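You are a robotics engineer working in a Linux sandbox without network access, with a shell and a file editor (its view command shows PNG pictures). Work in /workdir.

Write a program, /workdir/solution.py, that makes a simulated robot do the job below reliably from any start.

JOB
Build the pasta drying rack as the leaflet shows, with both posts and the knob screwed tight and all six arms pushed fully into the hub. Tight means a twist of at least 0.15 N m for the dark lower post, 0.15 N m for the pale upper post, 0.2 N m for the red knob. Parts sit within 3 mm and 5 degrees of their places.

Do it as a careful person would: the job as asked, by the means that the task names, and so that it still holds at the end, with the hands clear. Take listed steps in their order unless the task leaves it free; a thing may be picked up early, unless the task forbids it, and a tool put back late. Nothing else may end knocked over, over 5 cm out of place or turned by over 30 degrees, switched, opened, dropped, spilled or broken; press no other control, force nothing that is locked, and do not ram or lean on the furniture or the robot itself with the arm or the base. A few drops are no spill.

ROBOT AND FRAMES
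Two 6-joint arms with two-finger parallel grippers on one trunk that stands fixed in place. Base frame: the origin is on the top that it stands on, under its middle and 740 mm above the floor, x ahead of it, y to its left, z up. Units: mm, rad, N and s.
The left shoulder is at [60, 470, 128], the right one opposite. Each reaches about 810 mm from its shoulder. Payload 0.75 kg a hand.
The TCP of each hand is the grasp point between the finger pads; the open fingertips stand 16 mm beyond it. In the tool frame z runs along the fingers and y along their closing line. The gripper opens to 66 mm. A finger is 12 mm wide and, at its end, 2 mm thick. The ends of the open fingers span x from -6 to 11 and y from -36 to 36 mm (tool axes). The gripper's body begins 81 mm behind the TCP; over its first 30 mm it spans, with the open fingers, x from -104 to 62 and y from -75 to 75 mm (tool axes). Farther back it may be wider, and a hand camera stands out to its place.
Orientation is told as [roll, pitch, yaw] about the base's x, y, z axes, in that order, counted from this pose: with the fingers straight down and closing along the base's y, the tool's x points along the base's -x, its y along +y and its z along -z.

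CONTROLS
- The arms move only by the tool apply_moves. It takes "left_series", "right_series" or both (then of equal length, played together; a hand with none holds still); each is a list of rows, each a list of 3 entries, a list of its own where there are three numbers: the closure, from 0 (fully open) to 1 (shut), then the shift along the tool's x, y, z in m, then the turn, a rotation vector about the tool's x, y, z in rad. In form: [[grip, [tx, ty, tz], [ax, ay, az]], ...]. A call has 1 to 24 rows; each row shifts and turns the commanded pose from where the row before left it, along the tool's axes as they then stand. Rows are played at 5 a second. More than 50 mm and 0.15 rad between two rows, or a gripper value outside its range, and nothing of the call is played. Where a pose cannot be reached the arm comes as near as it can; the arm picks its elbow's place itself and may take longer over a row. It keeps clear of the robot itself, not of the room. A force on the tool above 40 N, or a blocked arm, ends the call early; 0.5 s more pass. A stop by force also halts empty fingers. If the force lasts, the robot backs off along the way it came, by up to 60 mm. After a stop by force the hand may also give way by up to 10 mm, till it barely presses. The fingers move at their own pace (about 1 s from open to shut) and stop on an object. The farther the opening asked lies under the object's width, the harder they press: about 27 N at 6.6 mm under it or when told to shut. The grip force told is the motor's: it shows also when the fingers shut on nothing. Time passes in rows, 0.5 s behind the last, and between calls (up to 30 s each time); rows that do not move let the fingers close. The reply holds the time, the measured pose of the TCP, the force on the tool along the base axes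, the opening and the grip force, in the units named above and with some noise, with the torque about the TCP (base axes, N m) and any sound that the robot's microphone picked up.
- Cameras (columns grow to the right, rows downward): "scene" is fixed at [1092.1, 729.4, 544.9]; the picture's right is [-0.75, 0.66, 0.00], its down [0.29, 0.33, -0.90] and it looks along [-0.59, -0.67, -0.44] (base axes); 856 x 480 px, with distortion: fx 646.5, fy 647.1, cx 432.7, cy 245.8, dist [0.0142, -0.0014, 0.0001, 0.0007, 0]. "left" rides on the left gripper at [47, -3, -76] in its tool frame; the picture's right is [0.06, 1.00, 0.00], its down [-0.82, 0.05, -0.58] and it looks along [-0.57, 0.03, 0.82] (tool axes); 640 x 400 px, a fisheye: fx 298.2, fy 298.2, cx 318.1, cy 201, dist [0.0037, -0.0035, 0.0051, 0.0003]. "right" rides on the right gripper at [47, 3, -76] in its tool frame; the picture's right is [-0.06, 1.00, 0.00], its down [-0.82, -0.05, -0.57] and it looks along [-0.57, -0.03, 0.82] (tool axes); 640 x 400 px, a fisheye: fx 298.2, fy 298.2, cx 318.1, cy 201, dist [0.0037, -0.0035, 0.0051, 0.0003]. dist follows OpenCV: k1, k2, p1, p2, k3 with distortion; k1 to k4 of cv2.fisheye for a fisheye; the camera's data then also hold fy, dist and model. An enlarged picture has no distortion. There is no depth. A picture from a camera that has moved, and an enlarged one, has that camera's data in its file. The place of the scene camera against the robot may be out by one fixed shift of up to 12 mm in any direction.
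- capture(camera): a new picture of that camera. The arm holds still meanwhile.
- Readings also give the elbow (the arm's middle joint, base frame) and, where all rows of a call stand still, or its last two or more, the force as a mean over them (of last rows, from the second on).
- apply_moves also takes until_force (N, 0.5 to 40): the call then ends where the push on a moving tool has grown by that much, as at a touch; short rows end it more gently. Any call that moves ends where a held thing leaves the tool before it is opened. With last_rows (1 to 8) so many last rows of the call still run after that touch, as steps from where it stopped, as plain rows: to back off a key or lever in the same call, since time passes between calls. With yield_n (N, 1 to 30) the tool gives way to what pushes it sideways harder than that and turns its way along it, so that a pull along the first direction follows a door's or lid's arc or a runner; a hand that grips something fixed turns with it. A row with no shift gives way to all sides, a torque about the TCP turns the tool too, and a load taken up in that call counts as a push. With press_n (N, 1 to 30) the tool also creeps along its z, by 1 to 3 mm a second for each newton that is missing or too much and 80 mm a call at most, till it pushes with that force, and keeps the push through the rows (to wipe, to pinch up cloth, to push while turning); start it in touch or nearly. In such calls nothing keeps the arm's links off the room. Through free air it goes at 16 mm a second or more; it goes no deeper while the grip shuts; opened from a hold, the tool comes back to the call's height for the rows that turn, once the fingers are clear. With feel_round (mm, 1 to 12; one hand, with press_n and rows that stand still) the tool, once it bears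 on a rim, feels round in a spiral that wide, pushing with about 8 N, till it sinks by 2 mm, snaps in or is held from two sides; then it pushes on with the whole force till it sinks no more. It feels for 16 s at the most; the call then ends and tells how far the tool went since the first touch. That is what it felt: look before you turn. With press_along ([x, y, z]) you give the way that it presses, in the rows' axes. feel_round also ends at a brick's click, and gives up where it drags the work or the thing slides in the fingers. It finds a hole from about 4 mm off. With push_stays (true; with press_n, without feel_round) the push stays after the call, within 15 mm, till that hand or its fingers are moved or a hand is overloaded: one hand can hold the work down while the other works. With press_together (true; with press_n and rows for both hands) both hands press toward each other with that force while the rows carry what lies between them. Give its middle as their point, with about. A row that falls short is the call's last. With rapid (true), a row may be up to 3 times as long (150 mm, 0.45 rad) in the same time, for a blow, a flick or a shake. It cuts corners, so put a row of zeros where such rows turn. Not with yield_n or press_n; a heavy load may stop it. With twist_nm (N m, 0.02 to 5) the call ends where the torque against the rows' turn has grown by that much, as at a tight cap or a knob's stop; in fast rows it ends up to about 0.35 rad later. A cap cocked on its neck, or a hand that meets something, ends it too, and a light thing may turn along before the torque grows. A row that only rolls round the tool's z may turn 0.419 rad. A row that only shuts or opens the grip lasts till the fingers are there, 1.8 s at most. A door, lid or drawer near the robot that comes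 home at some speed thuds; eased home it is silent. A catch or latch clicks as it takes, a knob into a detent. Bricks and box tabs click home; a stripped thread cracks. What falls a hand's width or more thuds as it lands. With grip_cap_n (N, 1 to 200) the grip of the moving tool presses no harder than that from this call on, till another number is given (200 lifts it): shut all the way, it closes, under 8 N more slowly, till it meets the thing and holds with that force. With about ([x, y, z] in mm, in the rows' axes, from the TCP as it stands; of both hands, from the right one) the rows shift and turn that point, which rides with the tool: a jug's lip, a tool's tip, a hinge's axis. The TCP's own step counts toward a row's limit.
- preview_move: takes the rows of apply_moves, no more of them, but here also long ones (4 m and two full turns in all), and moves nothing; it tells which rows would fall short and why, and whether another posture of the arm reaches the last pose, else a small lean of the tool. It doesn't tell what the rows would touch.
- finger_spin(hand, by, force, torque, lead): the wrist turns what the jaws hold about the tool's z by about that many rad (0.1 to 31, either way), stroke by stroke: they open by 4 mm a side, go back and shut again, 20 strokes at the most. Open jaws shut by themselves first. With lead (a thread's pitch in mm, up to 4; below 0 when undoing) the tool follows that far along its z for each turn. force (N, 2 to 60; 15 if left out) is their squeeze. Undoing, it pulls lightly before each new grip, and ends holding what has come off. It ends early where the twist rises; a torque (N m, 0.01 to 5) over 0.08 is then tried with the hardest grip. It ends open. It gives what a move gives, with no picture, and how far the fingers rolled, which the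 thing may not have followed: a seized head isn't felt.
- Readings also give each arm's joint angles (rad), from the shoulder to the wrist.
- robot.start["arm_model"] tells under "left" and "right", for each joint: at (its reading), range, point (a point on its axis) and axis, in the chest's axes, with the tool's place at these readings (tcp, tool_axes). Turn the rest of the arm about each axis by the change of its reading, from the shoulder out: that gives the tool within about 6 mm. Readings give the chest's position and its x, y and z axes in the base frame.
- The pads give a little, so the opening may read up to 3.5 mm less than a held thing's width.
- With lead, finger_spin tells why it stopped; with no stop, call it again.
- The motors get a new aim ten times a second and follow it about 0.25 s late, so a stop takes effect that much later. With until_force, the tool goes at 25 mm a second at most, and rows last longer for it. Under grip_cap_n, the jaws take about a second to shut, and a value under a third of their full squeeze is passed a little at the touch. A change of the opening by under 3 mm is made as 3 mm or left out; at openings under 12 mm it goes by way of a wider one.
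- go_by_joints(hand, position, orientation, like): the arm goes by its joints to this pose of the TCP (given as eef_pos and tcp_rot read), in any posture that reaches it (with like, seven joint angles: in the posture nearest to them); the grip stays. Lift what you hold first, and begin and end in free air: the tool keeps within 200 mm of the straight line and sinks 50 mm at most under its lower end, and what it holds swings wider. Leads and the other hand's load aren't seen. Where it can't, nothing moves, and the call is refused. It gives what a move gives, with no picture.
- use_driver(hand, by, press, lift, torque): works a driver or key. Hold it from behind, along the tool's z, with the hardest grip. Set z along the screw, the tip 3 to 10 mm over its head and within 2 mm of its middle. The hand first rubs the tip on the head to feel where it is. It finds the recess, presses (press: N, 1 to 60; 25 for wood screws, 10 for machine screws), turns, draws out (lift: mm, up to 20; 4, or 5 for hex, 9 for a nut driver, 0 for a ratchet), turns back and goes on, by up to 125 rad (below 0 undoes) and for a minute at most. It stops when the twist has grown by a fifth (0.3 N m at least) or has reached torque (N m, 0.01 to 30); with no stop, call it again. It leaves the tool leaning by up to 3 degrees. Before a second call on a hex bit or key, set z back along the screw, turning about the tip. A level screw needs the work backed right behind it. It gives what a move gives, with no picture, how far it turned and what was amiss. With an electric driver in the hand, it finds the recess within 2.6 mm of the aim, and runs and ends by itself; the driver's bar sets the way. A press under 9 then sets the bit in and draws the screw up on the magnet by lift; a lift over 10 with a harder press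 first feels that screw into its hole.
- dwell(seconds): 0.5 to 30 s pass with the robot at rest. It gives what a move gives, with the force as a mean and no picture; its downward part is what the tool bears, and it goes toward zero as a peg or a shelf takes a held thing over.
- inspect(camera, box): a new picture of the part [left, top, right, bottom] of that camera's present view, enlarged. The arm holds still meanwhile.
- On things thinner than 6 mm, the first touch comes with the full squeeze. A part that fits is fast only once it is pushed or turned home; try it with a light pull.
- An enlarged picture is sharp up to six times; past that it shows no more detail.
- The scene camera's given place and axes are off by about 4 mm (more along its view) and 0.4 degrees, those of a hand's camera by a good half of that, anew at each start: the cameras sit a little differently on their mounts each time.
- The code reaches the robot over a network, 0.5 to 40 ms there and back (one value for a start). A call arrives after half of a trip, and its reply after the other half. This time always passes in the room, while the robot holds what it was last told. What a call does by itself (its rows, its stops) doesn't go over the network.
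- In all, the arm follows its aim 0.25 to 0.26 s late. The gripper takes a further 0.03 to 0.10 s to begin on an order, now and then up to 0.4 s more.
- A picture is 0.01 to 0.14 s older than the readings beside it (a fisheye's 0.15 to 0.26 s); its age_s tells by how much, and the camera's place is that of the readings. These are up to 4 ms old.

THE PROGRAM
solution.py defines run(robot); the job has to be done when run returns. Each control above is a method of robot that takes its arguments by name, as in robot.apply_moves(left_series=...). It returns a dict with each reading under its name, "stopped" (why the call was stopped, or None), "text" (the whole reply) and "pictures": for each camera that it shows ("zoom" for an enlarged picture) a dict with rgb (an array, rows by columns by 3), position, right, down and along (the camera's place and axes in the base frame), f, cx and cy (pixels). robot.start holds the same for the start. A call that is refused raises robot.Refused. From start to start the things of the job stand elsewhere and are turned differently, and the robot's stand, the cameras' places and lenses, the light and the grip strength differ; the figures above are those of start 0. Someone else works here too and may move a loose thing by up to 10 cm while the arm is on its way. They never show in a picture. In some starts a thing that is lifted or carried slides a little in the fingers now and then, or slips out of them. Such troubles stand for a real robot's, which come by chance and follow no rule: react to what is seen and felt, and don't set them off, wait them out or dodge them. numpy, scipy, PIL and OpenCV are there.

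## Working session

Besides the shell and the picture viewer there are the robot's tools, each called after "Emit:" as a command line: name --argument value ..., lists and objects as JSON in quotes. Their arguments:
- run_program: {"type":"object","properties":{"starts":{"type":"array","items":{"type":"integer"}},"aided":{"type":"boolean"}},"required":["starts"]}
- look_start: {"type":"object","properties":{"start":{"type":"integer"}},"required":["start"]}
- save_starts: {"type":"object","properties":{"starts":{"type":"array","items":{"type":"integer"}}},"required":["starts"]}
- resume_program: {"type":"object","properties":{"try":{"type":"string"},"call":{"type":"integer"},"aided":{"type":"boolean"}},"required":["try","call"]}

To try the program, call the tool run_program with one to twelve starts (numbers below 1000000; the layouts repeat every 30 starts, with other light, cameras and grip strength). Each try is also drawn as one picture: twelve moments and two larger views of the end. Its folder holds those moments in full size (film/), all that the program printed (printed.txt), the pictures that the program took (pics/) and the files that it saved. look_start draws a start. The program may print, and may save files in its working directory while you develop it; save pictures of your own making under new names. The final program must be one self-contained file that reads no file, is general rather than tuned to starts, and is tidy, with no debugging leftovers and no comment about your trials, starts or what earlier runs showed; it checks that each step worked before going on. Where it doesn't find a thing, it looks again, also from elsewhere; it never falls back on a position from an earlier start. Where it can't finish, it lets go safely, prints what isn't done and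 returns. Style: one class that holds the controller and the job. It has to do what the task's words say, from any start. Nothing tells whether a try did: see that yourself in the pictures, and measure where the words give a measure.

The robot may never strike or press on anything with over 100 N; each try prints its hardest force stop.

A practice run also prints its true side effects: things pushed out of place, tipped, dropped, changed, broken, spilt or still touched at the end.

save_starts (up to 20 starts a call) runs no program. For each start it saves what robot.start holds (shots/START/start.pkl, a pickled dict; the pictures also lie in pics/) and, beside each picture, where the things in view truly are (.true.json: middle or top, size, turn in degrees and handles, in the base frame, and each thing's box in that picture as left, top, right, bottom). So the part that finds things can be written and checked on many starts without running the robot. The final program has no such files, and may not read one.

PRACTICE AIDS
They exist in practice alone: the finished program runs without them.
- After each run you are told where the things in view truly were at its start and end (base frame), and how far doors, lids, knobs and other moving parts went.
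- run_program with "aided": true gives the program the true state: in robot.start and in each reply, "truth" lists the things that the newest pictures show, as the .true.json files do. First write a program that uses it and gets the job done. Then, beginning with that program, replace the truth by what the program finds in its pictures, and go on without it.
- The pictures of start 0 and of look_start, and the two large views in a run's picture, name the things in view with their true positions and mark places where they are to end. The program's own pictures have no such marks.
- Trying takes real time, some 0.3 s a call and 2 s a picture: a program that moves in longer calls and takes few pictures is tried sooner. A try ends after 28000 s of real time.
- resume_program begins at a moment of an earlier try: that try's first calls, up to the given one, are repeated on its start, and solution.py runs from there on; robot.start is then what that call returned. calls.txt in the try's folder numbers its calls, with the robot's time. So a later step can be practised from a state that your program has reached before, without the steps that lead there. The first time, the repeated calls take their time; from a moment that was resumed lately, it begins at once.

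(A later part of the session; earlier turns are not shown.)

```bash
cd /workdir; cat src/k_robot.py src/f_grasps.py
```

```text
# ---------------------------------------------------------------- the controller and the job

FULL_OPENING = 66.0
FRICTION_BAND, SAG = rad([0.1, 0.95, 0.35, 0.1, 0.22, 0.1]), rad([0, -1.0, -0.2, 0, -0.1, 0])
STIFFNESS = np.array([190, 190, 190, 90, 90, 30]) * 1000.0


class RackBuilder:
    """A step that cannot be done raises RuntimeError with the reason."""

    def __init__(self, robot):
        self.robot, self.belief = robot, make_belief()
        self.parts, self.fixtures, self.spokes, self.rise = [], [], {}, 0.0
        self.arms = self.left, self.right = [make_arm(name, robot.start) for name in ("left", "right")]
        for arm, other in zip(self.arms, self.arms[::-1]):
            arm.other, arm.load, arm.asked, arm.sent = other, None, FULL_OPENING, FULL_OPENING
            arm.lead, arm.hole, arm.inside, arm.roll, arm.sway = SAG.copy(), None, False, 0.0, None
            arm.joints = link(np.eye(4), self.belief, arm)
            self.belief.covariance[arm.joints.index, arm.joints.index] = np.diag(np.r_[JOINT_ERROR, JOINT_WANDER] ** 2)
        self.note_readings(robot.start)
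        self.scene = self.make_camera("scene", [], np.eye(4), 9.0, 0.4)
        for arm in self.arms:
            arm.aim, arm.last_seen = arm.q.copy(), arm.q.copy()
            arm.camera = self.make_camera(arm.name, [arm.joints], arm.read, 2.5, 0.25)
        things = [part(kind, link(np.eye(4), self.belief))
                  for kind in ["foot", "dark", "pale", "hub", "knob", "leaflet"] + ["tray"] * 2 + ["arm"] * 6]
        self.foot, self.dark, self.pale, self.hub, self.knob, self.leaflet = things[:6]
        self.trays, self.dowels, self.rack = things[6:8], things[8:], [self.foot]

    # ------------------------------------------------------------ talking to the robot

    def call(self, name, **arguments):
        try:
            reply = getattr(self.robot, name)(**arguments)
        except self.robot.Refused as refusal:
            raise RuntimeError(f"the robot refused a step ({refusal})") from refusal
        if "left_eef_pos" in reply:
            self.note_readings(reply)
        return reply

    def note_readings(self, reply):
        """The joint angles are told coarsely, so they are refined from the told pose of the tool."""
        for arm in self.arms:
            axes = Rotation.from_euler("xyz", reply[arm.name + "_tcp_rot"]).as_matrix() @ DOWN
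            arm.read = pose(reply[arm.name + "_eef_pos"], axes)
            q = np.array(reply[arm.name + "_joint angles"])[JOINTS] * arm.sign
            slope, coarse = jacobian(arm, q), forward(arm, q)
            weight = np.r_[np.full(3, 1 / 0.15), np.full(3, 1 / 0.0006)]
            miss = np.r_[arm.read[:3, 3] - coarse[:3, 3], rotvec(axes @ coarse[:3, :3].T)]
            rows = slope * weight[:, None]
            arm.q = q + np.linalg.solve(rows.T @ rows + np.eye(6) / 0.0005 ** 2, rows.T @ (miss * weight))
            arm.force = np.array(reply.get(arm.name + "_mean force", reply[arm.name + "_ft_force"]))
            arm.torque = np.array(reply[arm.name + "_torque"])
            arm.opening, arm.squeeze = reply[arm.name + "_opening"], reply[arm.name + "_grasp_force"]
            place_tool(arm.joints)
        self.place_parts()

    def place_parts(self):
        for body in self.parts + self.fixtures:
            body.at = chained(body.links)

    def play(self, paths):
        """Plays a row for each set of joint aims in paths, a list of (arm, aims), once the fingers have the opening
        asked of them; returns why it stopped, or None."""
        if any(arm.asked != arm.sent and np.any(path[0] != arm.aim) for arm, path in paths):
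            paths = [(arm, [arm.aim, *path]) for arm, path in paths]
        count = max(len(path) for _, path in paths)
        paths = [(arm, list(path) + [path[-1]] * (count - len(path))) for arm, path in paths]
        for first in range(0, count, 24):
            series = {}
            for arm, path in paths:
                rows, before = [], forward(arm, arm.aim)
                for q in path[first:first + 24]:
                    after = forward(arm, q)
                    step = inv(before) @ after
                    rows.append([1 - arm.asked / FULL_OPENING, (step[:3, 3] / 1000).tolist(), rotvec(step).tolist()])
                    before, arm.aim = after, np.array(q)
                series[arm.name + "_series"], arm.sent = rows, arm.asked
            reply = self.call("apply_moves", **series)
            if reply["stopped"]:
                for arm in self.arms:
                    arm.aim = arm.q.copy()
                return reply["stopped"]
            for arm, _ in paths:
                if np.abs(arm.aim - arm.q).max() > 0.2 or f"{arm.name} hand out of reach" in reply["text"]:
                    self.take_bearings(arm)
                    return "the arm did not follow its aim"
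        return None

    def set_fingers(self, arm, opening):
        arm.asked = float(np.clip(opening, 0, FULL_OPENING))
        self.play([(arm, [arm.aim])])

    def take_bearings(self, arm):
        """Gives the arm an absolute aim, since rows only count from the last one."""
        aim = arm.q + arm.lead
        tool = forward(arm, aim)
        self.call("go_by_joints", hand=arm.name, position=tool[:3, 3].tolist(),
                  orientation=Rotation.from_matrix(tool[:3, :3] @ DOWN).as_euler("xyz").tolist(),
                  like=np.insert(aim * arm.sign, 2, 0.0).tolist())
        arm.aim = aim

    # ------------------------------------------------------------ moving soft joints exactly

    @staticmethod
    def paced(arm, q, waypoints, stride):
        """Joint angles from q through the waypoints, at most stride mm apart and within a row's turn."""
        rows = []
        for goal in waypoints:
            tools = [forward(arm, q + (goal - q) * s) for s in np.linspace(0, 1, 5)]
            shift = max(norm(b[:3, 3] - a[:3, 3]) for a, b in zip(tools, tools[1:])) * 4
            angle = max(norm(rotvec(inv(a) @ b)) for a, b in zip(tools, tools[1:])) * 4
            n = int(max(1, np.ceil(shift / stride), np.ceil(angle / min(0.144, stride / 100))))
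            rows += [q + (goal - q) * (i + 1) / n for i in range(n)]
            q = goal
        return rows

    def glide(self, moves, stride=30.0, learn=True, press=0.0):
        """Takes the readings through waypoints, given as a list of (arm, waypoints), pressing down with so many newtons
        on the way. Each joint's aim leads it by its friction, and by an offset learnt from where it comes to rest."""
        paths, lessons = [], []
        for arm, waypoints in moves:
            aims, q, way = [], arm.q, np.zeros(6)
            for goal in self.paced(arm, q, waypoints, stride):
                q, step = goal, goal - q
                way = np.where(np.abs(step) > 2e-4, np.sign(step), way)
                aims.append(q + arm.lead + way * FRICTION_BAND - press * jacobian(arm, q)[2] / STIFFNESS)
            aims[-1:] = [aims[-1] - step * left for left in (0.5, 0.2, 0.05, 0, 0)]
            paths.append((arm, self.paced(arm, arm.aim, aims + [q + arm.lead + 0.3 * way * FRICTION_BAND], 45.0)))
            lessons.append((arm, q, np.abs(way) * np.where(np.abs(q - arm.q) > 0.05, 0.6, 0.45)))
        stopped = self.play(paths)
        for arm, goal, gain in lessons if learn and not stopped else ():
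            arm.lead = arm.lead + gain * np.clip(goal - arm.q, -0.02, 0.02)
        return stopped

    def settle(self, arm, tool, within=0.9, point=(0, 0, 0)):
        """Corrects the arm till a point of the tool lies within so many mm of its goal, with the tool about true.
        As each joint that moves adds some scatter, only those that matter are moved."""
        marks = point + np.array([np.zeros(3), -50 * EZ, 30 * EX])
        goal = self.solved(arm, tool)
        for attempt in range(8):
            misses = apply(tool, marks) - apply(arm.joints.at, marks)
            miss = max(norm(misses[0]), 1.4 * norm(misses[1:] - misses[0], axis=1).max())
            if miss < within or attempt == 7:
                return miss
            slope = jacobian(arm, arm.q)
            slope[:3] += np.cross(slope[3:].T, arm.joints.at[:3, :3] @ point).T
            slope[3:] *= 70
            wanted, best = slope @ (goal - arm.q), None
            for chosen in (np.flatnonzero([mask >> j & 1 for j in range(6)]) for mask in range(1, 64)):
                step = np.zeros(6)
                step[chosen] = np.linalg.lstsq(slope[:, chosen], wanted, rcond=None)[0]
                cost = norm(slope @ step - wanted) ** 2 + 0.04 * len(chosen) + (norm(arm.q + step - goal) / 0.02) ** 2
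                best = (cost, step) if best is None or cost < best[0] else best
            if self.glide([(arm, [arm.q + best[1]])], 10.0):
                raise RuntimeError(f"the {arm.name} arm was stopped")

    @staticmethod
    def solved(arm, tool):
        q, cost = joints_for(arm, tool)
        if not np.isfinite(cost).all():
            raise RuntimeError(f"the {arm.name} arm cannot reach its goal")
        return q

    def line(self, arm, tool):
        """Joint waypoints that take the tool to a pose, as straight as its reach allows."""
        start = arm.joints.at
        count = int(norm(tool[:3, 3] - start[:3, 3]) / 8 + norm(rotvec(inv(start) @ tool)) / 0.08) + 1
        way, costs = joints_for(arm, np.array([blend(start, tool, (i + 1) / count) for i in range(count)]))
        return [*way[np.isfinite(costs)][:-1], self.solved(arm, tool)]

    def relax(self, arm):
        """Lets the arm stop pressing on what it touches."""
        self.glide([(arm, [arm.q])])

    def exert(self, efforts):
        """Each arm, given as (arm, tool, force), keeps to the line through a tool pose and pushes along it."""
        paths = []
        for arm, tool, force in efforts:
            way = unit(force)
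            goal, cost = joints_for(arm, shifted(tool, way * (way @ (arm.joints.at - tool)[:3, 3])))
            goal = goal if np.isfinite(cost) else arm.q
            slope = jacobian(arm, goal)
            onward = np.clip(np.linalg.solve(slope, np.r_[way, 0, 0, 0]) / 0.0005, -1, 1)
            aim = goal + arm.lead + onward * FRICTION_BAND + force @ slope[:3] / STIFFNESS
            paths.append((arm, list(np.linspace(arm.aim, aim, 4)[1:]) + [aim] * 2))
        return self.play(paths)

    def slide(self, arm, tool, stride=10.0, within=None, point=(0, 0, 0)):
        if self.glide([(arm, self.line(arm, tool))], stride):
            raise RuntimeError(f"the {arm.name} arm was stopped")
        if within:
            self.settle(arm, tool, within, point)

    def back_off(self, arm, length):
        """Draws the open hand back along its fingers, and toward its shoulder if its reach demands that."""
        inward = unit(arm.shoulder - arm.joints.at[:3, 3]) * [1, 1, 0]
        inward -= arm.joints.at[:3, 1] * (inward @ arm.joints.at[:3, 1])
        tools = np.array([shifted(backed(arm.joints.at, length * share), inward * aside)
                          for share in (1, 0.7, 0.4) for aside in (0, 4, 8, 12)])
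        self.slide(arm, tools[np.isfinite(joints_for(arm, tools)[1]).argmax()], 8.0)

    # ------------------------------------------------------------ keeping clear of things

    def clearances(self, arm, postures, opening=None, load=None, without=(), beside=None):
        """For each posture the least room (mm) that the arm and its load, given as (kind, hold), have. The other arm
        counts as it stands, or in all the postures given as beside."""
        clouds, margins = zip(*(arm_points(arm, q, arm.opening if opening is None else opening) for q in postures))
        points, margin = np.array(clouds), margins[0]
        if load is not None:
            carried = apply(load[1], skin(load[0]))
            points = np.concatenate([points, [apply(true_pose(arm, q), carried) for q in postures]], axis=1)
            margin = np.r_[margin, np.zeros(len(carried))]
        room = points[..., 2].copy()
        for body in self.parts + self.fixtures:
            if body is not arm.load and body not in without:
                near = norm(points - middle(body), axis=-1) < bound(body.kind) + 90
                room[near] = np.minimum(room[near], distance(body, points[near]))
        others, other_margins = zip(*(arm_points(arm.other, q, arm.other.opening if beside is None else 54)
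                                      for q in ([arm.other.q] if beside is None else beside)))
        others, other_margin = np.vstack(others), np.concatenate(other_margins)
        for radius in np.unique(other_margin):
            room = np.minimum(room, cKDTree(others[other_margin == radius]).query(points, distance_upper_bound=110)[0] - radius - 3)
        return (room - margin).min(1)

    @staticmethod
    def raised(arm, q, height, inward=0.0):
        """The posture with the tool that much higher, and drawn in as far as the arm's reach demands; or q itself."""
        _, wrist, tool = skeleton(arm, q)
        for step in np.arange(inward, norm((wrist - arm.shoulder)[:2]) - 150, 15) if height else ():
            higher, spare = inverse(arm, shifted(tool, EZ * height - heading(q[0]) * step))
            if spare > 6:
                higher[3::2] = q[3::2] + wrap(higher[3::2] - q[3::2])
                return np.clip(higher, arm.limits[:, 0] + 0.06, arm.limits[:, 1] - 0.06)
        return q

    def way_out(self, arm, q, opening, load, room):
        """Postures from q straight back along the fingers or up, as far as that leads into freer air."""
        tool, best = true_pose(arm, q), (-np.inf, [q])
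        for way in (-tool[:3, 2], unit(EZ - tool[:3, 2]), EZ)[::-1 if load else 1]:
            postures, costs = joints_for(arm, np.array([shifted(tool, way * length) for length in range(12, 121, 12)]))
            postures = [q, *postures[np.isfinite(np.cumsum(costs)) & (np.abs(postures - q).max(1) < 1.0)]]
            gaps = self.clearances(arm, postures, opening, load)
            gaps = np.minimum(gaps, room)[:np.argmin(np.r_[gaps > min(gaps[0], 4) - 1, False])]
            if gaps.max() > best[0]:
                best = (gaps.max(), postures[:gaps.argmax() + 1])
            if best[0] == room:
                break
        return best[1]

    def route(self, arm, goal, room=16.0):
        """Joint waypoints to the goal that keep clear of everything, or None."""
        load = arm.load and (arm.load.kind, arm.load.links[-1].at)
        opening = arm.opening if load else arm.asked
        out, back = (self.way_out(arm, q, opening, load, room) for q in (arm.q, goal))
        start, end = out[-1], back[-1]
        at_ends, places = self.clearances(arm, [start, end], opening, load), [forward(arm, q)[:3, 3] for q in (start, end)]

        def advance(q, waypoints, slack=1.5):
            """The last free posture on the way from q through the waypoints, and whether that is the way's end."""
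            postures = self.paced(arm, q, waypoints, 14.0)
            for some in (postures[first:first + 8] for first in range(0, len(postures), 8)):
                gone = norm(np.array([forward(arm, p)[:3, 3] for p in some])[:, None] - places, axis=2)
                needed = np.minimum(room, (at_ends + 0.1 * gone).min(1)) - slack
                free = self.clearances(arm, some, opening, load) > np.maximum(needed, min(at_ends.min() - 1.5, 5))
                if not free.all():
                    return [q, *some][free.argmin()], False
                q = some[-1]
            return q, True

        lifts = [(0, 0), (40, 0), (90, 0), (160, 0), (60, 90), (230, 40), (150, 150)]
        for first, last in sorted(((a, b) for a in lifts for b in lifts), key=lambda pair: sum(pair[0]) + sum(pair[1])):
            way = [self.raised(arm, start, *first), self.raised(arm, end, *last), end]
            way = [q for q, before in zip(way, [start] + way) if np.abs(q - before).max() > 1e-5] or [end]
            if advance(start, way)[1]:
                break
        else:
            way = self.explore(arm, start, end, lambda q, target: advance(q, [target], 7.0))
        return way and out[1:] + way + back[-2::-1]

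    def explore(self, arm, start, end, advance):
        """Joint waypoints to the end, from two trees of random steps that grow toward each other; or None."""
        low = np.maximum(arm.limits[:, 0] + 0.06, [-1.6, -4, arm.lean + 0.35, -4, 0.25, -4])
        high = np.minimum(arm.limits[:, 1] - 0.06, [1.6, 4, 4, 4, 4, 4])
        trees, chance = ([[start]], [[end]]), np.random.default_rng(int(1e5 * norm(arm.q)))

        def grow(tree, target):
            way = min(tree, key=lambda branch: norm((branch[-1] - target) * [3, 3, 2, 1, 1, 0.6]))
            q, arrived = advance(way[-1], target)
            tree += [way + [q]] if q is not way[-1] else []
            return way + [q], arrived

        for count in range(1500):
            own, other = trees[::1 if count % 2 else -1]
            near = own[chance.integers(len(own))][-1]
            near = near + (self.home(arm) - near) * chance.random() ** 3
            target = np.clip(near + chance.normal(0, chance.choice([0.05, 0.15, 0.4]), 6), low, high)
            if (skeleton(arm, target)[1] - arm.shoulder) @ heading(target[0]) < 150:
                continue
            branch = grow(own, target)[0]
            second, met = grow(other, branch[-1])
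            if met:
                rest, way = (branch + second[-2::-1])[::1 if count % 2 else -1], [start]
                while len(rest) > 1:
                    rest = rest[next((i for i in range(len(rest) - 1, 1, -1) if advance(rest[0], rest[i])[1]), 1):]
                    way.append(rest[0])
                return way[1:]
        return None

    def travel(self, arm, goal, room=16.0):
        way = self.route(arm, goal, room)
        if way is None:
            raise RuntimeError(f"the {arm.name} arm finds no free way")
        if self.glide([(arm, way)], 25.0 if arm.load else 36.0):
            raise RuntimeError(f"the {arm.name} arm was stopped on its way")

    @staticmethod
    def home(arm):
        return inverse(arm, pose([290, 520 * arm.side, 250], turn(-EY * rad(10)) @ DOWN))[0]

    def park(self, arm):
        if np.abs(arm.q - self.home(arm)).max() > 0.08 and not arm.inside:
            self.travel(arm, self.home(arm))

    def park_both(self):
        for arm in self.arms:
            self.park(arm)

# ---------------------------------------------------------------- ways of holding the parts

# Where a part is gripped: height on its axis, width there, angles between the hand and that axis (degrees), and how far
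# toward the fingertips the axis may pass (mm).
SLANTS = (25, 35, 45, 55, 65)
GRIPS = {
    "foot": [(33.5, 8, (10, 20, 30, 40, 50, 57, 63), (8, 11))],
    "dark": [(96, 32, (0,), (0,)), (60, 29, SLANTS[1:] + (80, 100, 120), (0, 6, 10))],
    "pale": [(111, 12, (0,) + SLANTS, (2, 7, 11)), (44, 24, (55, 65, 75, 90, 105, 120), (2, 7, 11))],
    "knob": [(22, 34, (0,), (0,)), (23, 34, SLANTS + (80, 100), (0, 5, 9)), (6, 24, (115, 125, 135, 145), (9, 11))],
    "hub": [(33.5, 30, (0, 15, 25, 35, 45, 55), (11,)), (13, 60, (125, 140, 155), (3,))],
    "arm": [(along, 12, (70,) if along > 0 else (110,), (1, 6, 11, 13.5)) for along in (-14, 14)],
}
PAD_X, STEPS = 3.0, 48


def grasps(body):
    """Tool poses in the part's frame, with their widths and costs."""
    up, found = body.at[2, :3], []
    for height, width, angles, depths in GRIPS[body.kind]:
        for angle in angles:
            if width == 2 * HUB_FLAT:
                arounds = rad(np.arange(30, 390, 60))
            elif abs(up[2]) < 0.9 and angle:
                arounds = azimuth(up) + rad(np.arange(-30, 31, 7.5))
            else:
                arounds = rad(np.arange(0, 360, 15))
            for around in arounds:
                z = -np.cos(rad(angle)) * EZ - np.sin(rad(angle)) * heading(around)
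                for y in (heading(around + np.pi / 2), heading(around - np.pi / 2))[:2 if angle else 1]:
                    axes = np.column_stack([np.cross(y, z), y, z])
                    if z @ up < -0.42 and abs(y @ up) < 0.4 and (body.kind != "arm" or axes[2, 0] * height > 0):
                        found += [(pose(EZ * height - axes @ [PAD_X * (angle > 0), 0, depth], axes), width,
                                   0.06 * (depth - depths[0]) + 3 * abs(y @ up) + 1.5 * (1 + z @ up)) for depth in depths]
    return found


def pinched(hold):
    """The point of a held part's axis that is nearest to the TCP, in the tool's frame."""
    return hold[:3, 3] - hold[:3, 2] * (hold[:3, 3] @ hold[:3, 2])


def pivoted(hold, toward):
    """A held wooden arm turned between the pads till its inner end points along a direction of the tool's frame."""
    inward = -hold[:3, 2] * np.sign(hold[0, 2])
    return turned(hold, swing(inward * [1, 0, 1], toward * [1, 0, 1]), pinched(hold))


def backed(tools, length):
    """The poses drawn back along the fingers."""
    return tools @ pose(-EZ * length)


def lifted(tools, height):
    return pose(EZ * height) @ tools


def spun(at, count=24):
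    """A pose turned about its own z in even steps."""
    return np.array([at @ pose(r=turn(EZ * 2 * np.pi * k / count)) for k in range(count)])


def cone(tilt, count=STEPS):
    """Tool poses that grip an upright axis at the origin with that tilt: clockwise from above, for both ways up."""
    z = np.array([np.sin(rad(tilt)), 0, -np.cos(rad(tilt))])
    first = [pose(r=np.column_stack([np.cross(y, z), y, z])) @ pose([-PAD_X * (tilt > 0), 0, -3]) for y in (EY, -EY)]
    return np.array([[pose(r=turn(-EZ * 2 * np.pi * k / count)) @ tool for k in range(count)] for tool in first])


TILTS = np.array([0, 8, 16, 24, 32, 40, 48, 56])
CONES = np.array([cone(tilt) for tilt in TILTS])
# On the finished rack: the height of each part's underside, and of the stud's tip that it goes onto.
SEATS = {"dark": (24.0, 37.0), "pale": (124.0, 137.0), "hub": (214.0, 261.0), "knob": (250.0, 261.0)}
# Where a part is gripped for screwing it: height on it and width.
COLLARS = {"dark": (96.0, 32.0), "pale": (89.0, 30.0), "knob": (23.0, 34.0)}
# How far over its seat a part comes to rest before it is screwed down.
THREADS = {"dark": 5.6, "pale": 5.6, "hub": 0.0, "knob": 8.1}
PITCH = 1.25


def seat_poses(kind):
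    """Sets of poses, in the foot's frame, in which a part may be put on the rack, the best set first. The hub's holes
    face the two hands."""
    seat = pose(EZ * (SEATS[kind][0] + THREADS[kind]))
    if kind != "hub":
        return [spun(seat, 48)]
    return [np.vstack([spun(seat @ pose(r=turn(EZ * (FACING + rad(off)))), 6) for off in (-most, most)]) for most in (0, 10, 20)]


def ease_at(arm, points):
    """How awkward the handiest grip of an upright axis is at each of the points."""
    tools = np.array([pose(p) for p in points])[:, None, None, None] @ CONES[:, :, ::3]
    return (joints_for(arm, tools)[1].min((2, 3)) + (TILTS / 32) ** 2).min(1)


# The spot on the side of the shut fingers that pushes on a wooden arm's end, and the force (N) that drives it home.
PUSHER, PUSH = np.array([-5.2, 0.0, 1.0]), 30
# The spot between the pads that grips a wooden arm on the rack, and how far from the hub's axis it does so.
PINCH, PINCH_REACH = np.array([PAD_X, 0.0, 2.0]), 115.0
# The bearing of the hole that the left hand fills; rolls about a wooden arm's axis, of itself and (degrees) of the hand.
FACING, TWIST_STEP = rad(100), rad(27)
ROLLS, LEANS = rad(np.arange(-180, 180, 3)), np.arange(-60, 61, 10)
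# The depth (mm) at which a wooden arm's end is past the chamfer of its hole, and the way to that end as it is held.
ENTERED, INWARD = 3.3, turn(EY * rad(20)) @ -EX
```

```bash
cd /workdir; cat src/q_spokes.py
```

```text
    # ------------------------------------------------------------ the wooden arms

    def hole_way(self, hole):
        return self.hub.at[:3, :3] @ HOLES[hole]

    def spoke_pose(self, hole, depth, roll=0.0, end=1):
        """The pose of a wooden arm with one end or the other so deep in a hole. Without roll, its upper side is up."""
        way = HOLES[hole]
        return self.hub.at @ pose(way * (HUB_FLAT + 70 - depth) + EZ * HOLE_Z, turn(way * roll) @ frame(way * end, EZ))

    def tool_for(self, arm, depth, more_roll=0.0):
        """The tool pose at which the held wooden arm is so deep in the hole that the hand works on. Once its end is
        inside, the hand keeps its usual slant and lets it pivot between the pads."""
        hold = pivoted(arm.load.links[-1].at, INWARD) if arm.inside else arm.load.links[-1].at
        return self.spoke_pose(arm.hole, depth, arm.roll + more_roll, np.sign(hold[0, 2])) @ inv(hold)

    def tip_in_hole(self, dowel, hole):
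        """A wooden arm's inner end against the mouth of a hole: to the side, upward and inward."""
        ends = apply(inv(self.hub.at) @ dowel.at, [70 * EZ, -70 * EZ]) - HOLES[hole] * HUB_FLAT - EZ * HOLE_Z
        return ends[np.argmin(ends @ HOLES[hole])] @ np.column_stack([np.cross(EZ, HOLES[hole]), EZ, -HOLES[hole]])

    def depth_in(self, dowel, hole):
        """How deep a wooden arm sits in a hole; below zero if it is not in it."""
        side, up, depth = self.tip_in_hole(dowel, hole)
        return depth if np.hypot(side, up) < 3.5 and depth < HOLE_DEPTH + 6 else min(depth, -1.0)

    def depth_held(self, arm):
        return self.tip_in_hole(arm.load, arm.hole)[2] if arm.inside else self.depth_in(arm.load, arm.hole)

    def on_spoke(self, hole, reach):
        """The point of a wooden arm's axis that lies so far from the hub's, and its way from there to the hole's axis."""
        dowel, way, centre = self.spokes[hole], self.hole_way(hole), apply(self.hub.at, EZ * HOLE_Z)
        point = apply(dowel.at, EZ * (reach - (dowel.at[:3, 3] - centre) @ way) / (dowel.at[:3, 2] @ way))
        return point, centre + way * reach - point

    def outer_end(self, hole):
        dowel = self.spokes[hole]
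        return apply(dowel.at, 70 * EZ * np.sign(dowel.at[:3, 2] @ self.hole_way(hole)))

    def seek_spoke(self, hole, views):
        """Tries a wooden arm in all the ways that it can sit in its hole, and leaves it in the one that fits best."""
        dowel, way = self.spokes[hole], HOLES[hole]
        own, pivot = dowel.links[-1], way * (HUB_FLAT - 6) + EZ * HOLE_Z
        low, high = np.array([HOLE_DEPTH if dowel.home else 3, -11, -11]), np.array([HOLE_DEPTH + 1.5 * (not dowel.home), 11, 11])

        def seated(tried):
            axes = frame(np.column_stack([np.full(len(tried), 125), tried[:, 1:]]) @ [way, np.cross(EZ, way), EZ], EZ)
            return axes, pivot + axes[..., 2] * (76 - tried[:, :1])

        chance, tried, before = np.random.default_rng(0), np.array([[HOLE_DEPTH, 0, 0]]), own.at[:3, 3]
        for reach, count in ((1.6, 600 if dowel.home else 3000), (0.8, 800), (0.4, 500), (0.2, 300), (0, 0)):
            axes, origins = seated(tried)
            reset(own, pose(origins[0], axes[0]))
            self.place_parts()
            if not count:
                break
            fresh = chance.uniform(low, high, (count, 3)) if len(tried) == 1 else tried[np.arange(count) % len(tried)]
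            tried = np.clip(np.vstack([tried, fresh + chance.normal(0, reach, (count, 3)) * [2, 1, 1]]), low, high)
            axes, origins = seated(tried)
            outlines = (visible_outline(view, dowel, self.parts, 8.0) for view in views)
            score = sum((agreement(seen, self.hub.at[:3, :3] @ axes, apply(self.hub.at, origins), reach)
                         for seen in outlines if seen), -0.004 * ((origins - before) ** 2).sum(1))
            tried = tried[np.argsort(-score)[:int(25 * reach)]]
        blur(own, (0.15, 0.15, 0.1 if dowel.home else 0.5), (0.2, 0.2, 0), frame(way, EZ), pivot)

    def look_at_hub(self, arms, shift=1.5):
        """Measures the hub, and the wooden arms that these hands hold or have left in their holes; tells whether all
        were seen."""
        holders, holes = [arm for arm in arms if arm.load], [arm.hole for arm in arms if arm.hole in self.spokes]
        loads, spokes = [arm.load for arm in holders], [self.spokes[hole] for hole in holes]
        for doubt in (shift, 4 * shift + 4):
            blur(self.foot.links[0], (doubt, doubt, 0.2), (0.1, 0.1, 0))
            blur(self.hub.links[-1], 0.02, (0, 0, doubt))
            for arm in holders:
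                hold, along = arm.load.links[-1], 0.15 if doubt == shift and self.depth_held(arm) > 0 else doubt
                if arm.inside:
                    mouth = apply(inv(arm.joints.at) @ self.hub.at, HOLES[arm.hole] * (HUB_FLAT - 3) + EZ * HOLE_Z)
                    hold.at = pivoted(hold.at, mouth - pinched(hold.at))
                blur(hold, (along, 0.1, 0.4 * doubt), (0.2, doubt / (1 + arm.inside), 0.3), about=np.zeros(3))
            window = middle(self.hub) + np.array([[x, y, z] for x in (-45, 45) for y in (-45, 45) for z in (-25, 25)])
            wide = np.vstack([window] + [apply(b.at, skin("arm")) for b in loads + spokes])
            ends = np.array([self.outer_end(hole) + EZ * z for hole in holes for z in (-14, 14)]).reshape(-1, 3)
            views = [self.picture(arm.camera, np.vstack([window, apply(arm.joints.at, [0, 0, 10]),
                                                         ends[norm(ends - arm.joints.at[:3, 3], axis=1) < 110]])) for arm in arms]
            views = [view for view in views + [self.picture(self.scene, wide, 10.0)] if view]
            seen = self.look([self.pale, self.hub, self.knob] + loads, views)
            for arm in holders if self.hub in seen else ():
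                arm.inside = bool(self.depth_held(arm) > ENTERED)
            if all(b in seen for b in [self.hub] + loads):
                for hole in holes:
                    self.seek_spoke(hole, views)
                seen = self.look(spokes, views)
                if all(b in seen and (borne_out(b, 0.3) or confirmed(b, 0.85, 100)) for b in spokes):
                    return True
        return False

    def watch_hub(self, arms, shift=1.5):
        if not self.look_at_hub(arms, shift):
            raise RuntimeError("the hub or a wooden arm at it is not seen where it should be")

    def watch_loads(self, *arms):
        seen = self.look_at_hub(arms)
        if not all(self.holds(arm) for arm in arms):
            raise RuntimeError("a wooden arm slipped out of the fingers")
        if not seen and not (all(self.look_at_load(arm) for arm in arms) and self.look_at_hub(arms)):
            raise RuntimeError("the hub or the wooden arm before it is not seen")

    def is_filled(self, arm):
        """Looks whether a wooden arm that is out of the hands is in a hand's hole; if not, it counts as lost."""
        hole = arm.hole
        dowel = self.spokes.get(hole) or next((b for b in self.dowels if not self.knows(b)), None)
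        if dowel is None:
            return False
        depth = self.depth_in(dowel, hole) if hole in self.spokes else 0
        self.forget(dowel)
        reset(dowel.links[0], inv(self.hub.at) @ self.spoke_pose(hole, depth if depth > 2 else 10))
        dowel.links, dowel.home, self.spokes[hole] = self.hub.links + dowel.links, False, dowel
        self.remember(dowel)
        self.reach_for(arm)
        if not self.look_at_hub([arm], 2.5):
            self.forget(self.spokes.pop(hole))
        return hole in self.spokes

    def nearest_dowel(self, arm):
        """The loose wooden arm that a hand takes next, a lost one first, and how far away it is."""
        loose = [b for b in self.dowels if b not in self.spokes.values() and b is not arm.other.load]
        return min(((b, norm(middle(b) - arm.shoulder) * self.knows(b)) for b in loose), key=lambda pair: pair[1])

    def fetch_dowel(self, arm):
        """Picks a wooden arm up so that it can be offered to the hand's hole with as little roll as may be."""
        choices = [np.array([self.spoke_pose(arm.hole, 14, rad(roll), end) for roll in rolls for end in (1, -1)])
                   for rolls in ((0,), (-6, 6), range(0, 360, 10))]
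        self.fetch(self.nearest_dowel(arm)[0], choices, self.hole_way(arm.hole) * 40, [arm])
        self.park(arm)

    def regrip(self, arm):
        """Takes hold of the wooden arm that sits in the hand's hole."""
        self.go_round_spoke(arm)
        self.set_fingers(arm, 0.0)
        self.attach(arm, self.spokes.pop(arm.hole))
        arm.inside, arm.roll = True, 0.0
        self.watch_loads(arm)

    def free_rolls(self, arm, depths, opening):
        """What it costs to hold the wooden arm at its hole, rolled on by each of ROLLS."""
        tools = np.array([[self.tool_for(arm, depth, roll) for roll in ROLLS] for depth in depths])
        q, costs = joints_for(arm, tools)
        usable = np.isfinite(costs.max(0)) & (tools[0, :, 2, 2] < -0.42)
        if usable.any():
            usable[usable] = self.clearances(arm, q[-1, usable], opening) > 2
        return np.where(usable, costs.max(0), np.inf)

    def present(self, arm):
        """Brings the held wooden arm before its hole, if it can with the side up that was up before."""
        arm.roll = 0.0
        costs = self.free_rolls(arm, (-22, 14), 34) + np.minimum((ROLLS / rad(4)) ** 2, 12)
        if not np.isfinite(costs).any():
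            self.lay_aside(arm)
            raise RuntimeError("a wooden arm cannot be brought to its hole as it is held")
        arm.roll = ROLLS[costs.argmin()]
        self.travel(arm, self.solved(arm, self.tool_for(arm, -22)), 12.0)

    def try_depth(self, arm, depth, wiggle=0.0):
        """Moves the held wooden arm gently toward a depth in its hole, and wiggles it there by so many mm; returns the
        depth that it has then."""
        tool, way = self.tool_for(arm, depth), self.hole_way(arm.hole)
        circle = [shifted(tool, turn(way * angle) @ EZ * wiggle) for angle in rad(np.arange(0, 361, 45)) if wiggle]
        self.glide([(arm, self.line(arm, tool) + list(self.solved(arm, np.array(circle + [tool]))))], 2.5, False)
        self.watch_loads(arm)
        say('try', arm.name, arm.hole, depth, 'wiggle', wiggle, 'roll %.0f' % np.degrees(arm.roll), self.tip_in_hole(arm.load, arm.hole), self.hub.at[:3, 3])
        return self.depth_held(arm)

    def enter(self, arm):
        """Lines the held wooden arm up with its hole and works its end past the mouth."""
        for _ in range(4):
            self.watch_loads(arm)
            for depth in (-6, -3) if self.depth_held(arm) < 0 else ():
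                hold = arm.load.links[-1].at
                self.slide(arm, self.tool_for(arm, depth), 6.0, 1.0, apply(hold, -70 * EZ * np.sign(hold[0, 2])))
                self.watch_loads(arm)
            if any(self.try_depth(arm, 5.5, wiggle) > ENTERED for wiggle in (0, 0.9, 1.6)) or self.try_depth(arm, -4) > 1.5:
                return
        raise RuntimeError("a wooden arm does not go into its hole")

    def twist(self, arm):
        """Rolls the held wooden arm a step farther in its hole, if need be with a new and deeper grip."""
        free = np.roll(np.isfinite(self.free_rolls(arm, (8, 14), 30)), len(ROLLS) // 2)
        ahead, behind = (np.argmin(side) * (ROLLS[1] - ROLLS[0]) for side in (free[:0:-1], free[1:])[::int(arm.side)])
        if ahead < TWIST_STEP:
            behind, hold = min(behind, 2 * TWIST_STEP), arm.load.links[-1]
            self.try_depth(arm, 15)
            depth = self.depth_held(arm)
            self.set_fingers(arm, 26)
            hold.at = shifted(hold.at, EZ * (PINCH - pinched(hold.at)))
            for step in np.linspace(0, behind, 4):
                self.slide(arm, self.tool_for(arm, depth, arm.side * step), 8.0)
            arm.roll, ahead = arm.roll + arm.side * behind, ahead + behind
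            self.settle(arm, self.tool_for(arm, depth), 1.2)
            self.set_fingers(arm, 0.0)
            self.watch_loads(arm)
        arm.roll -= arm.side * min(ahead, TWIST_STEP)
        self.lower(arm, self.tool_for(arm, 14), 6.0)

    def holds_fast(self, arm):
        """Pulls lightly on the held wooden arm, till it slides in its hole or the hub leans after it."""
        depth, rest = self.depth_held(arm), self.hub.at[:3, 3]
        for pull in (6, 8, 10):
            if self.try_depth(arm, depth - pull) < depth - 2.3:
                return False
            if self.hole_way(arm.hole) @ (self.hub.at[:3, 3] - rest) > 3:
                break
        return True

    def squeeze(self):
        """The hands push their wooden arms into the hub against each other, about as hard as the grip allows."""
        tools = [self.tool_for(arm, 10) for arm in self.arms]
        for force in (5, 8, 10, 10, 6, 2):
            if self.exert([(arm, tool, -self.hole_way(arm.hole) * force) for arm, tool in zip(self.arms, tools)]):
                break
        self.glide([(arm, [arm.q]) for arm in self.arms])
        self.watch_loads(*self.arms)
        say('squeezed', [self.tip_in_hole(a.load, a.hole).round(1) for a in self.arms], self.hub.at[:3, 3], 'rolls', np.degrees([a.roll for a in self.arms]))

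    def wedge_pair(self):
        """Gets both held wooden arms to stick in their holes. One that does not stall where its hole gets tight is
        tried with a pull, and twisted as long as it is loose."""
        untried = list(self.arms)
        for _ in range(20):
            self.squeeze()
            doubted = [arm for arm in untried if not 5.5 < self.depth_held(arm) < 12]
            if not doubted:
                return
            for arm in doubted:
                if self.holds_fast(arm):
                    untried.remove(arm)
                elif arm.inside:
                    self.twist(arm)
                else:
                    self.enter(arm)
        raise RuntimeError("a wooden arm finds no hold in its hole")

    def leave_in_hole(self, arm):
        arm.load.home, self.spokes[arm.hole] = False, arm.load
        self.release(arm, 34, self.hub)
        self.back_off(arm, 35)

    def press_inward(self, tools, way, strokes, least):
        """The left hand pushes against the way and the right one along it, each for its stroke (mm) and with the least
        force at the least: harder whenever they stall, and at the end less again. A hand that drives the other one back
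        eases off, so the rack stays where it is."""
        def push(forces):
            stopped = self.exert([(arm, tool, -arm.side * way * force) for arm, tool, force in zip(self.arms, tools, forces)])
            return stopped, np.array([-arm.side * way @ (arm.joints.at[:3, 3] - at) for arm, at in zip(self.arms, starts)])

        starts, gone, farthest = [arm.joints.at[:3, 3] for arm in self.arms], np.zeros(2), np.zeros(2)
        level, caps, stalls = 6, np.full(2, float(PUSH)), 0
        for _ in range(28):
            forces = np.minimum(level - np.clip(0.6 * (farthest - gone - 1), 0, 5)[::-1], caps)
            before, (stopped, gone) = gone, push(forces)
            farthest, stalled = np.maximum(farthest, gone), (gone - before).sum() < 1.2
            caps = np.where([norm(arm.force) > 33 for arm in self.arms], forces, caps)
            stalls = (stalls + 1) * stalled
            say('push', forces, gone, strokes, [round(float(norm(a.force))) for a in self.arms], watch(self, level))
            if stopped or (farthest - gone).max() > 14 or (gone - strokes).max() > 20:
                break
            if stalled and (level >= PUSH or level >= least and stalls >= 3 and gone.sum() > sum(strokes) - 2):
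                break
            level += 3 * stalled
        for share in (0.7, 0.4, 0.15) if not stopped else ():
            push(forces * share)
        self.glide([(arm, [arm.q]) for arm in self.arms])

    def tools_along(self, hole, reach, contact):
        """Tool poses, leaning away from the hub and rolled in steps, with a point of the hand on a hole's axis."""
        axes = turn(EY * rad(20)) @ DOWN @ turn(EZ * np.pi)
        on_axis = self.hub.at @ pose(HOLES[hole] * reach + EZ * HOLE_Z, frame(EZ, HOLES[hole]))
        return np.array([on_axis @ pose(r=turn(EX * rad(roll)) @ axes) @ pose(-np.array(contact)) for roll in LEANS])

    def choose_lean(self, arm, tools):
        """Of rows of tool poses, one row for each of LEANS, the hand takes the easiest that begins clear of everything."""
        costs = joints_for(arm, tools)[1].max(1) + (LEANS / 50) ** 2
        arm.sway, arm.asked = self.free_goal(arm, tools[:, 0], costs, 34, [self.spokes[arm.hole]]), 34
        if arm.sway is None:
            raise RuntimeError(f"the {arm.name} hand does not get to a wooden arm")

    def pusher_pose(self, arm, gap):
        on_axis = self.tools_along(arm.hole, 0, PUSHER)[arm.sway]
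        return shifted(on_axis, self.outer_end(arm.hole) + self.hole_way(arm.hole) * gap - apply(on_axis, PUSHER))

    def short_of_home(self):
        return np.array([HOLE_DEPTH - self.depth_in(self.spokes[arm.hole], arm.hole) for arm in self.arms])

    def push_ends(self, least):
        """Presses two opposite wooden arms into the hub, with the sides of the shut fingers on their ends."""
        for arm in self.arms:
            self.choose_lean(arm, np.stack([self.tools_along(arm.hole, reach, PUSHER) for reach in (186, 140)], 1))
            self.travel(arm, self.solved(arm, self.pusher_pose(arm, 22)), 10.0)
        self.watch_hub(self.arms, 2.5)
        say('left in', watch(self))
        for arm in self.arms:
            arm.asked = 0.0
            self.slide(arm, self.pusher_pose(arm, 2), 6.0, 1.2, PUSHER)
        self.press_inward([self.tools_along(arm.hole, 150, PUSHER)[arm.sway] for arm in self.arms],
                          self.hole_way(self.left.hole), self.short_of_home() + 2, least)
        self.glide([(arm, self.line(arm, shifted(arm.joints.at, self.hole_way(arm.hole) * 16))) for arm in self.arms], 5.0)
        for arm in self.arms:
            self.set_fingers(arm, 34)
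        self.watch_hub(self.arms, 4.0)
        say('pushed', watch(self))

    def face_rack(self):
        """Measures the rack anew; returns the hole that faces the left hand best."""
        self.locate(self.foot)
        self.watch_hub([], 4.0)
        return max(range(6), key=lambda hole: self.hole_way(hole) @ heading(FACING))

    def fit_pair(self):
        """Puts a wooden arm into each hand's hole and pushes both home. The hand with the longer way fetches first, as
        it may need the other one's help."""
        self.face_rack()
        empty = [arm for arm in self.arms if not arm.load and not self.is_filled(arm)]
        if not all(self.knows(dowel) for dowel in self.dowels):
            self.take_stock()
        for arm in sorted(empty, key=lambda arm: -self.nearest_dowel(arm)[1]):
            self.fetch_dowel(arm)
        for arm in self.right, self.left:
            if not arm.load:
                self.regrip(arm)
            elif not arm.inside:
                self.present(arm)
                self.enter(arm)
        self.wedge_pair()
        for arm in self.arms:
            self.leave_in_hole(arm)
        for least, doubt in ((18, 1.3), (27, 1.6), (PUSH, 3.0)):
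            self.push_ends(least)
            if self.short_of_home().max() < doubt:
                break
        else:
            raise RuntimeError("a wooden arm has not gone all the way into the hub")
        for arm in self.arms:
            self.spokes[arm.hole].home = True

    def pinch_ways(self, hole, angle):
        """For each of LEANS, the tool poses that grip a wooden arm and turn the rack by the angle, and the one before."""
        turns = np.array([turned(np.eye(4), -EZ * a, self.hub.at[:3, 3]) for a in np.linspace(0, 1.07 * angle, 8)])
        pinches = pose(-self.on_spoke(hole, PINCH_REACH)[1]) @ self.tools_along(hole, PINCH_REACH, PINCH)[:, None]
        return np.hstack([turns @ pinches, backed(pinches, 30)])

    def reach_for(self, arm, angle=0.0):
        """Takes a hand to the wooden arm in its hole, ready to grip it and turn the rack by the angle."""
        ways = self.pinch_ways(arm.hole, angle)
        self.choose_lean(arm, ways)
        self.travel(arm, self.solved(arm, ways[arm.sway, -1]), 10.0)

    def go_round_spoke(self, arm, angle=0.0):
        """Puts the open fingers round the wooden arm in the hand's hole."""
        self.reach_for(arm, angle)
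        self.watch_hub([arm])
        self.slide(arm, self.pinch_ways(arm.hole, 0.0)[arm.sway, 0], 8.0, 1.2)

    def turn_rack(self, angle):
        """Turns the rack clockwise, the way that tightens it, by the two opposite wooden arms that the hands grip."""
        centre, before = self.hub.at[:3, 3], [arm.joints.at[:3, 3] for arm in self.arms]
        turns = np.array([turned(np.eye(4), -EZ * a, centre) for a in np.linspace(0, angle, 20)[1:]])
        self.glide([(arm, list(self.solved(arm, turns @ arm.joints.at))) for arm in self.arms], 12.0, False)
        after = [arm.joints.at[:3, 3] for arm in self.arms]
        own, base = self.hub.links[-1], self.foot.links[0]
        own.at = own.at @ pose(r=turn(EZ * wrap(azimuth(after[0] - after[1]) - azimuth(before[0] - before[1]))))
        base.at = shifted(base.at, (np.mean(after, 0) - np.mean(before, 0)) * [1, 1, 0])
        self.place_parts()

    def straighten(self, last):
        """Grips the two wooden arms and sets them true to their holes. But for the last pair, it first turns the rack
        by them till the next two holes face the hands."""
        self.watch_hub([])
        wanted = wrap(azimuth(self.hole_way((self.left.hole + 1) % 6)) - FACING)
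        angle = wanted = wanted * (not last and wanted > rad(12))
        while angle > rad(10) and any(np.isinf(joints_for(arm, self.pinch_ways(arm.hole, angle))[1].max(1).min())
                                      for arm in self.arms):
            angle *= 0.85
        for arm in self.arms:
            self.go_round_spoke(arm, angle)
        for arm in self.arms:
            self.set_fingers(arm, 0.0)
        if angle:
            self.turn_rack(angle)
        for attempt in range(6):
            self.watch_hub(self.arms, 1.5 if attempt else 4.0)
            say('straighten', watch(self))
            misses = [(arm, self.on_spoke(arm.hole, PINCH_REACH)[1]) for arm in self.arms]
            moves = [(arm, self.line(arm, shifted(arm.joints.at, miss))) for arm, miss in misses if norm(miss) > 1.2]
            if not moves:
                break
            self.glide(moves, 2.5)
        for arm in self.arms:
            self.set_fingers(arm, 34)
        for arm in self.arms:
            self.back_off(arm, 32)
        self.watch_hub(self.arms)
        say('let go', watch(self))
        if max(norm(self.on_spoke(arm.hole, 80)[1]) for arm in self.arms) > 1.8:
            raise RuntimeError("a wooden arm does not stand straight")
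        self.park_both()
        if wanted - angle > rad(25) and angle > rad(10):
            self.straighten(last)

    def add_pair(self, last):
        self.persist(self.fit_pair, tries=5)
        say(checkpoint(self, 'pair%d' % len(self.spokes)))
        self.persist(self.straighten, last, tries=3)
```

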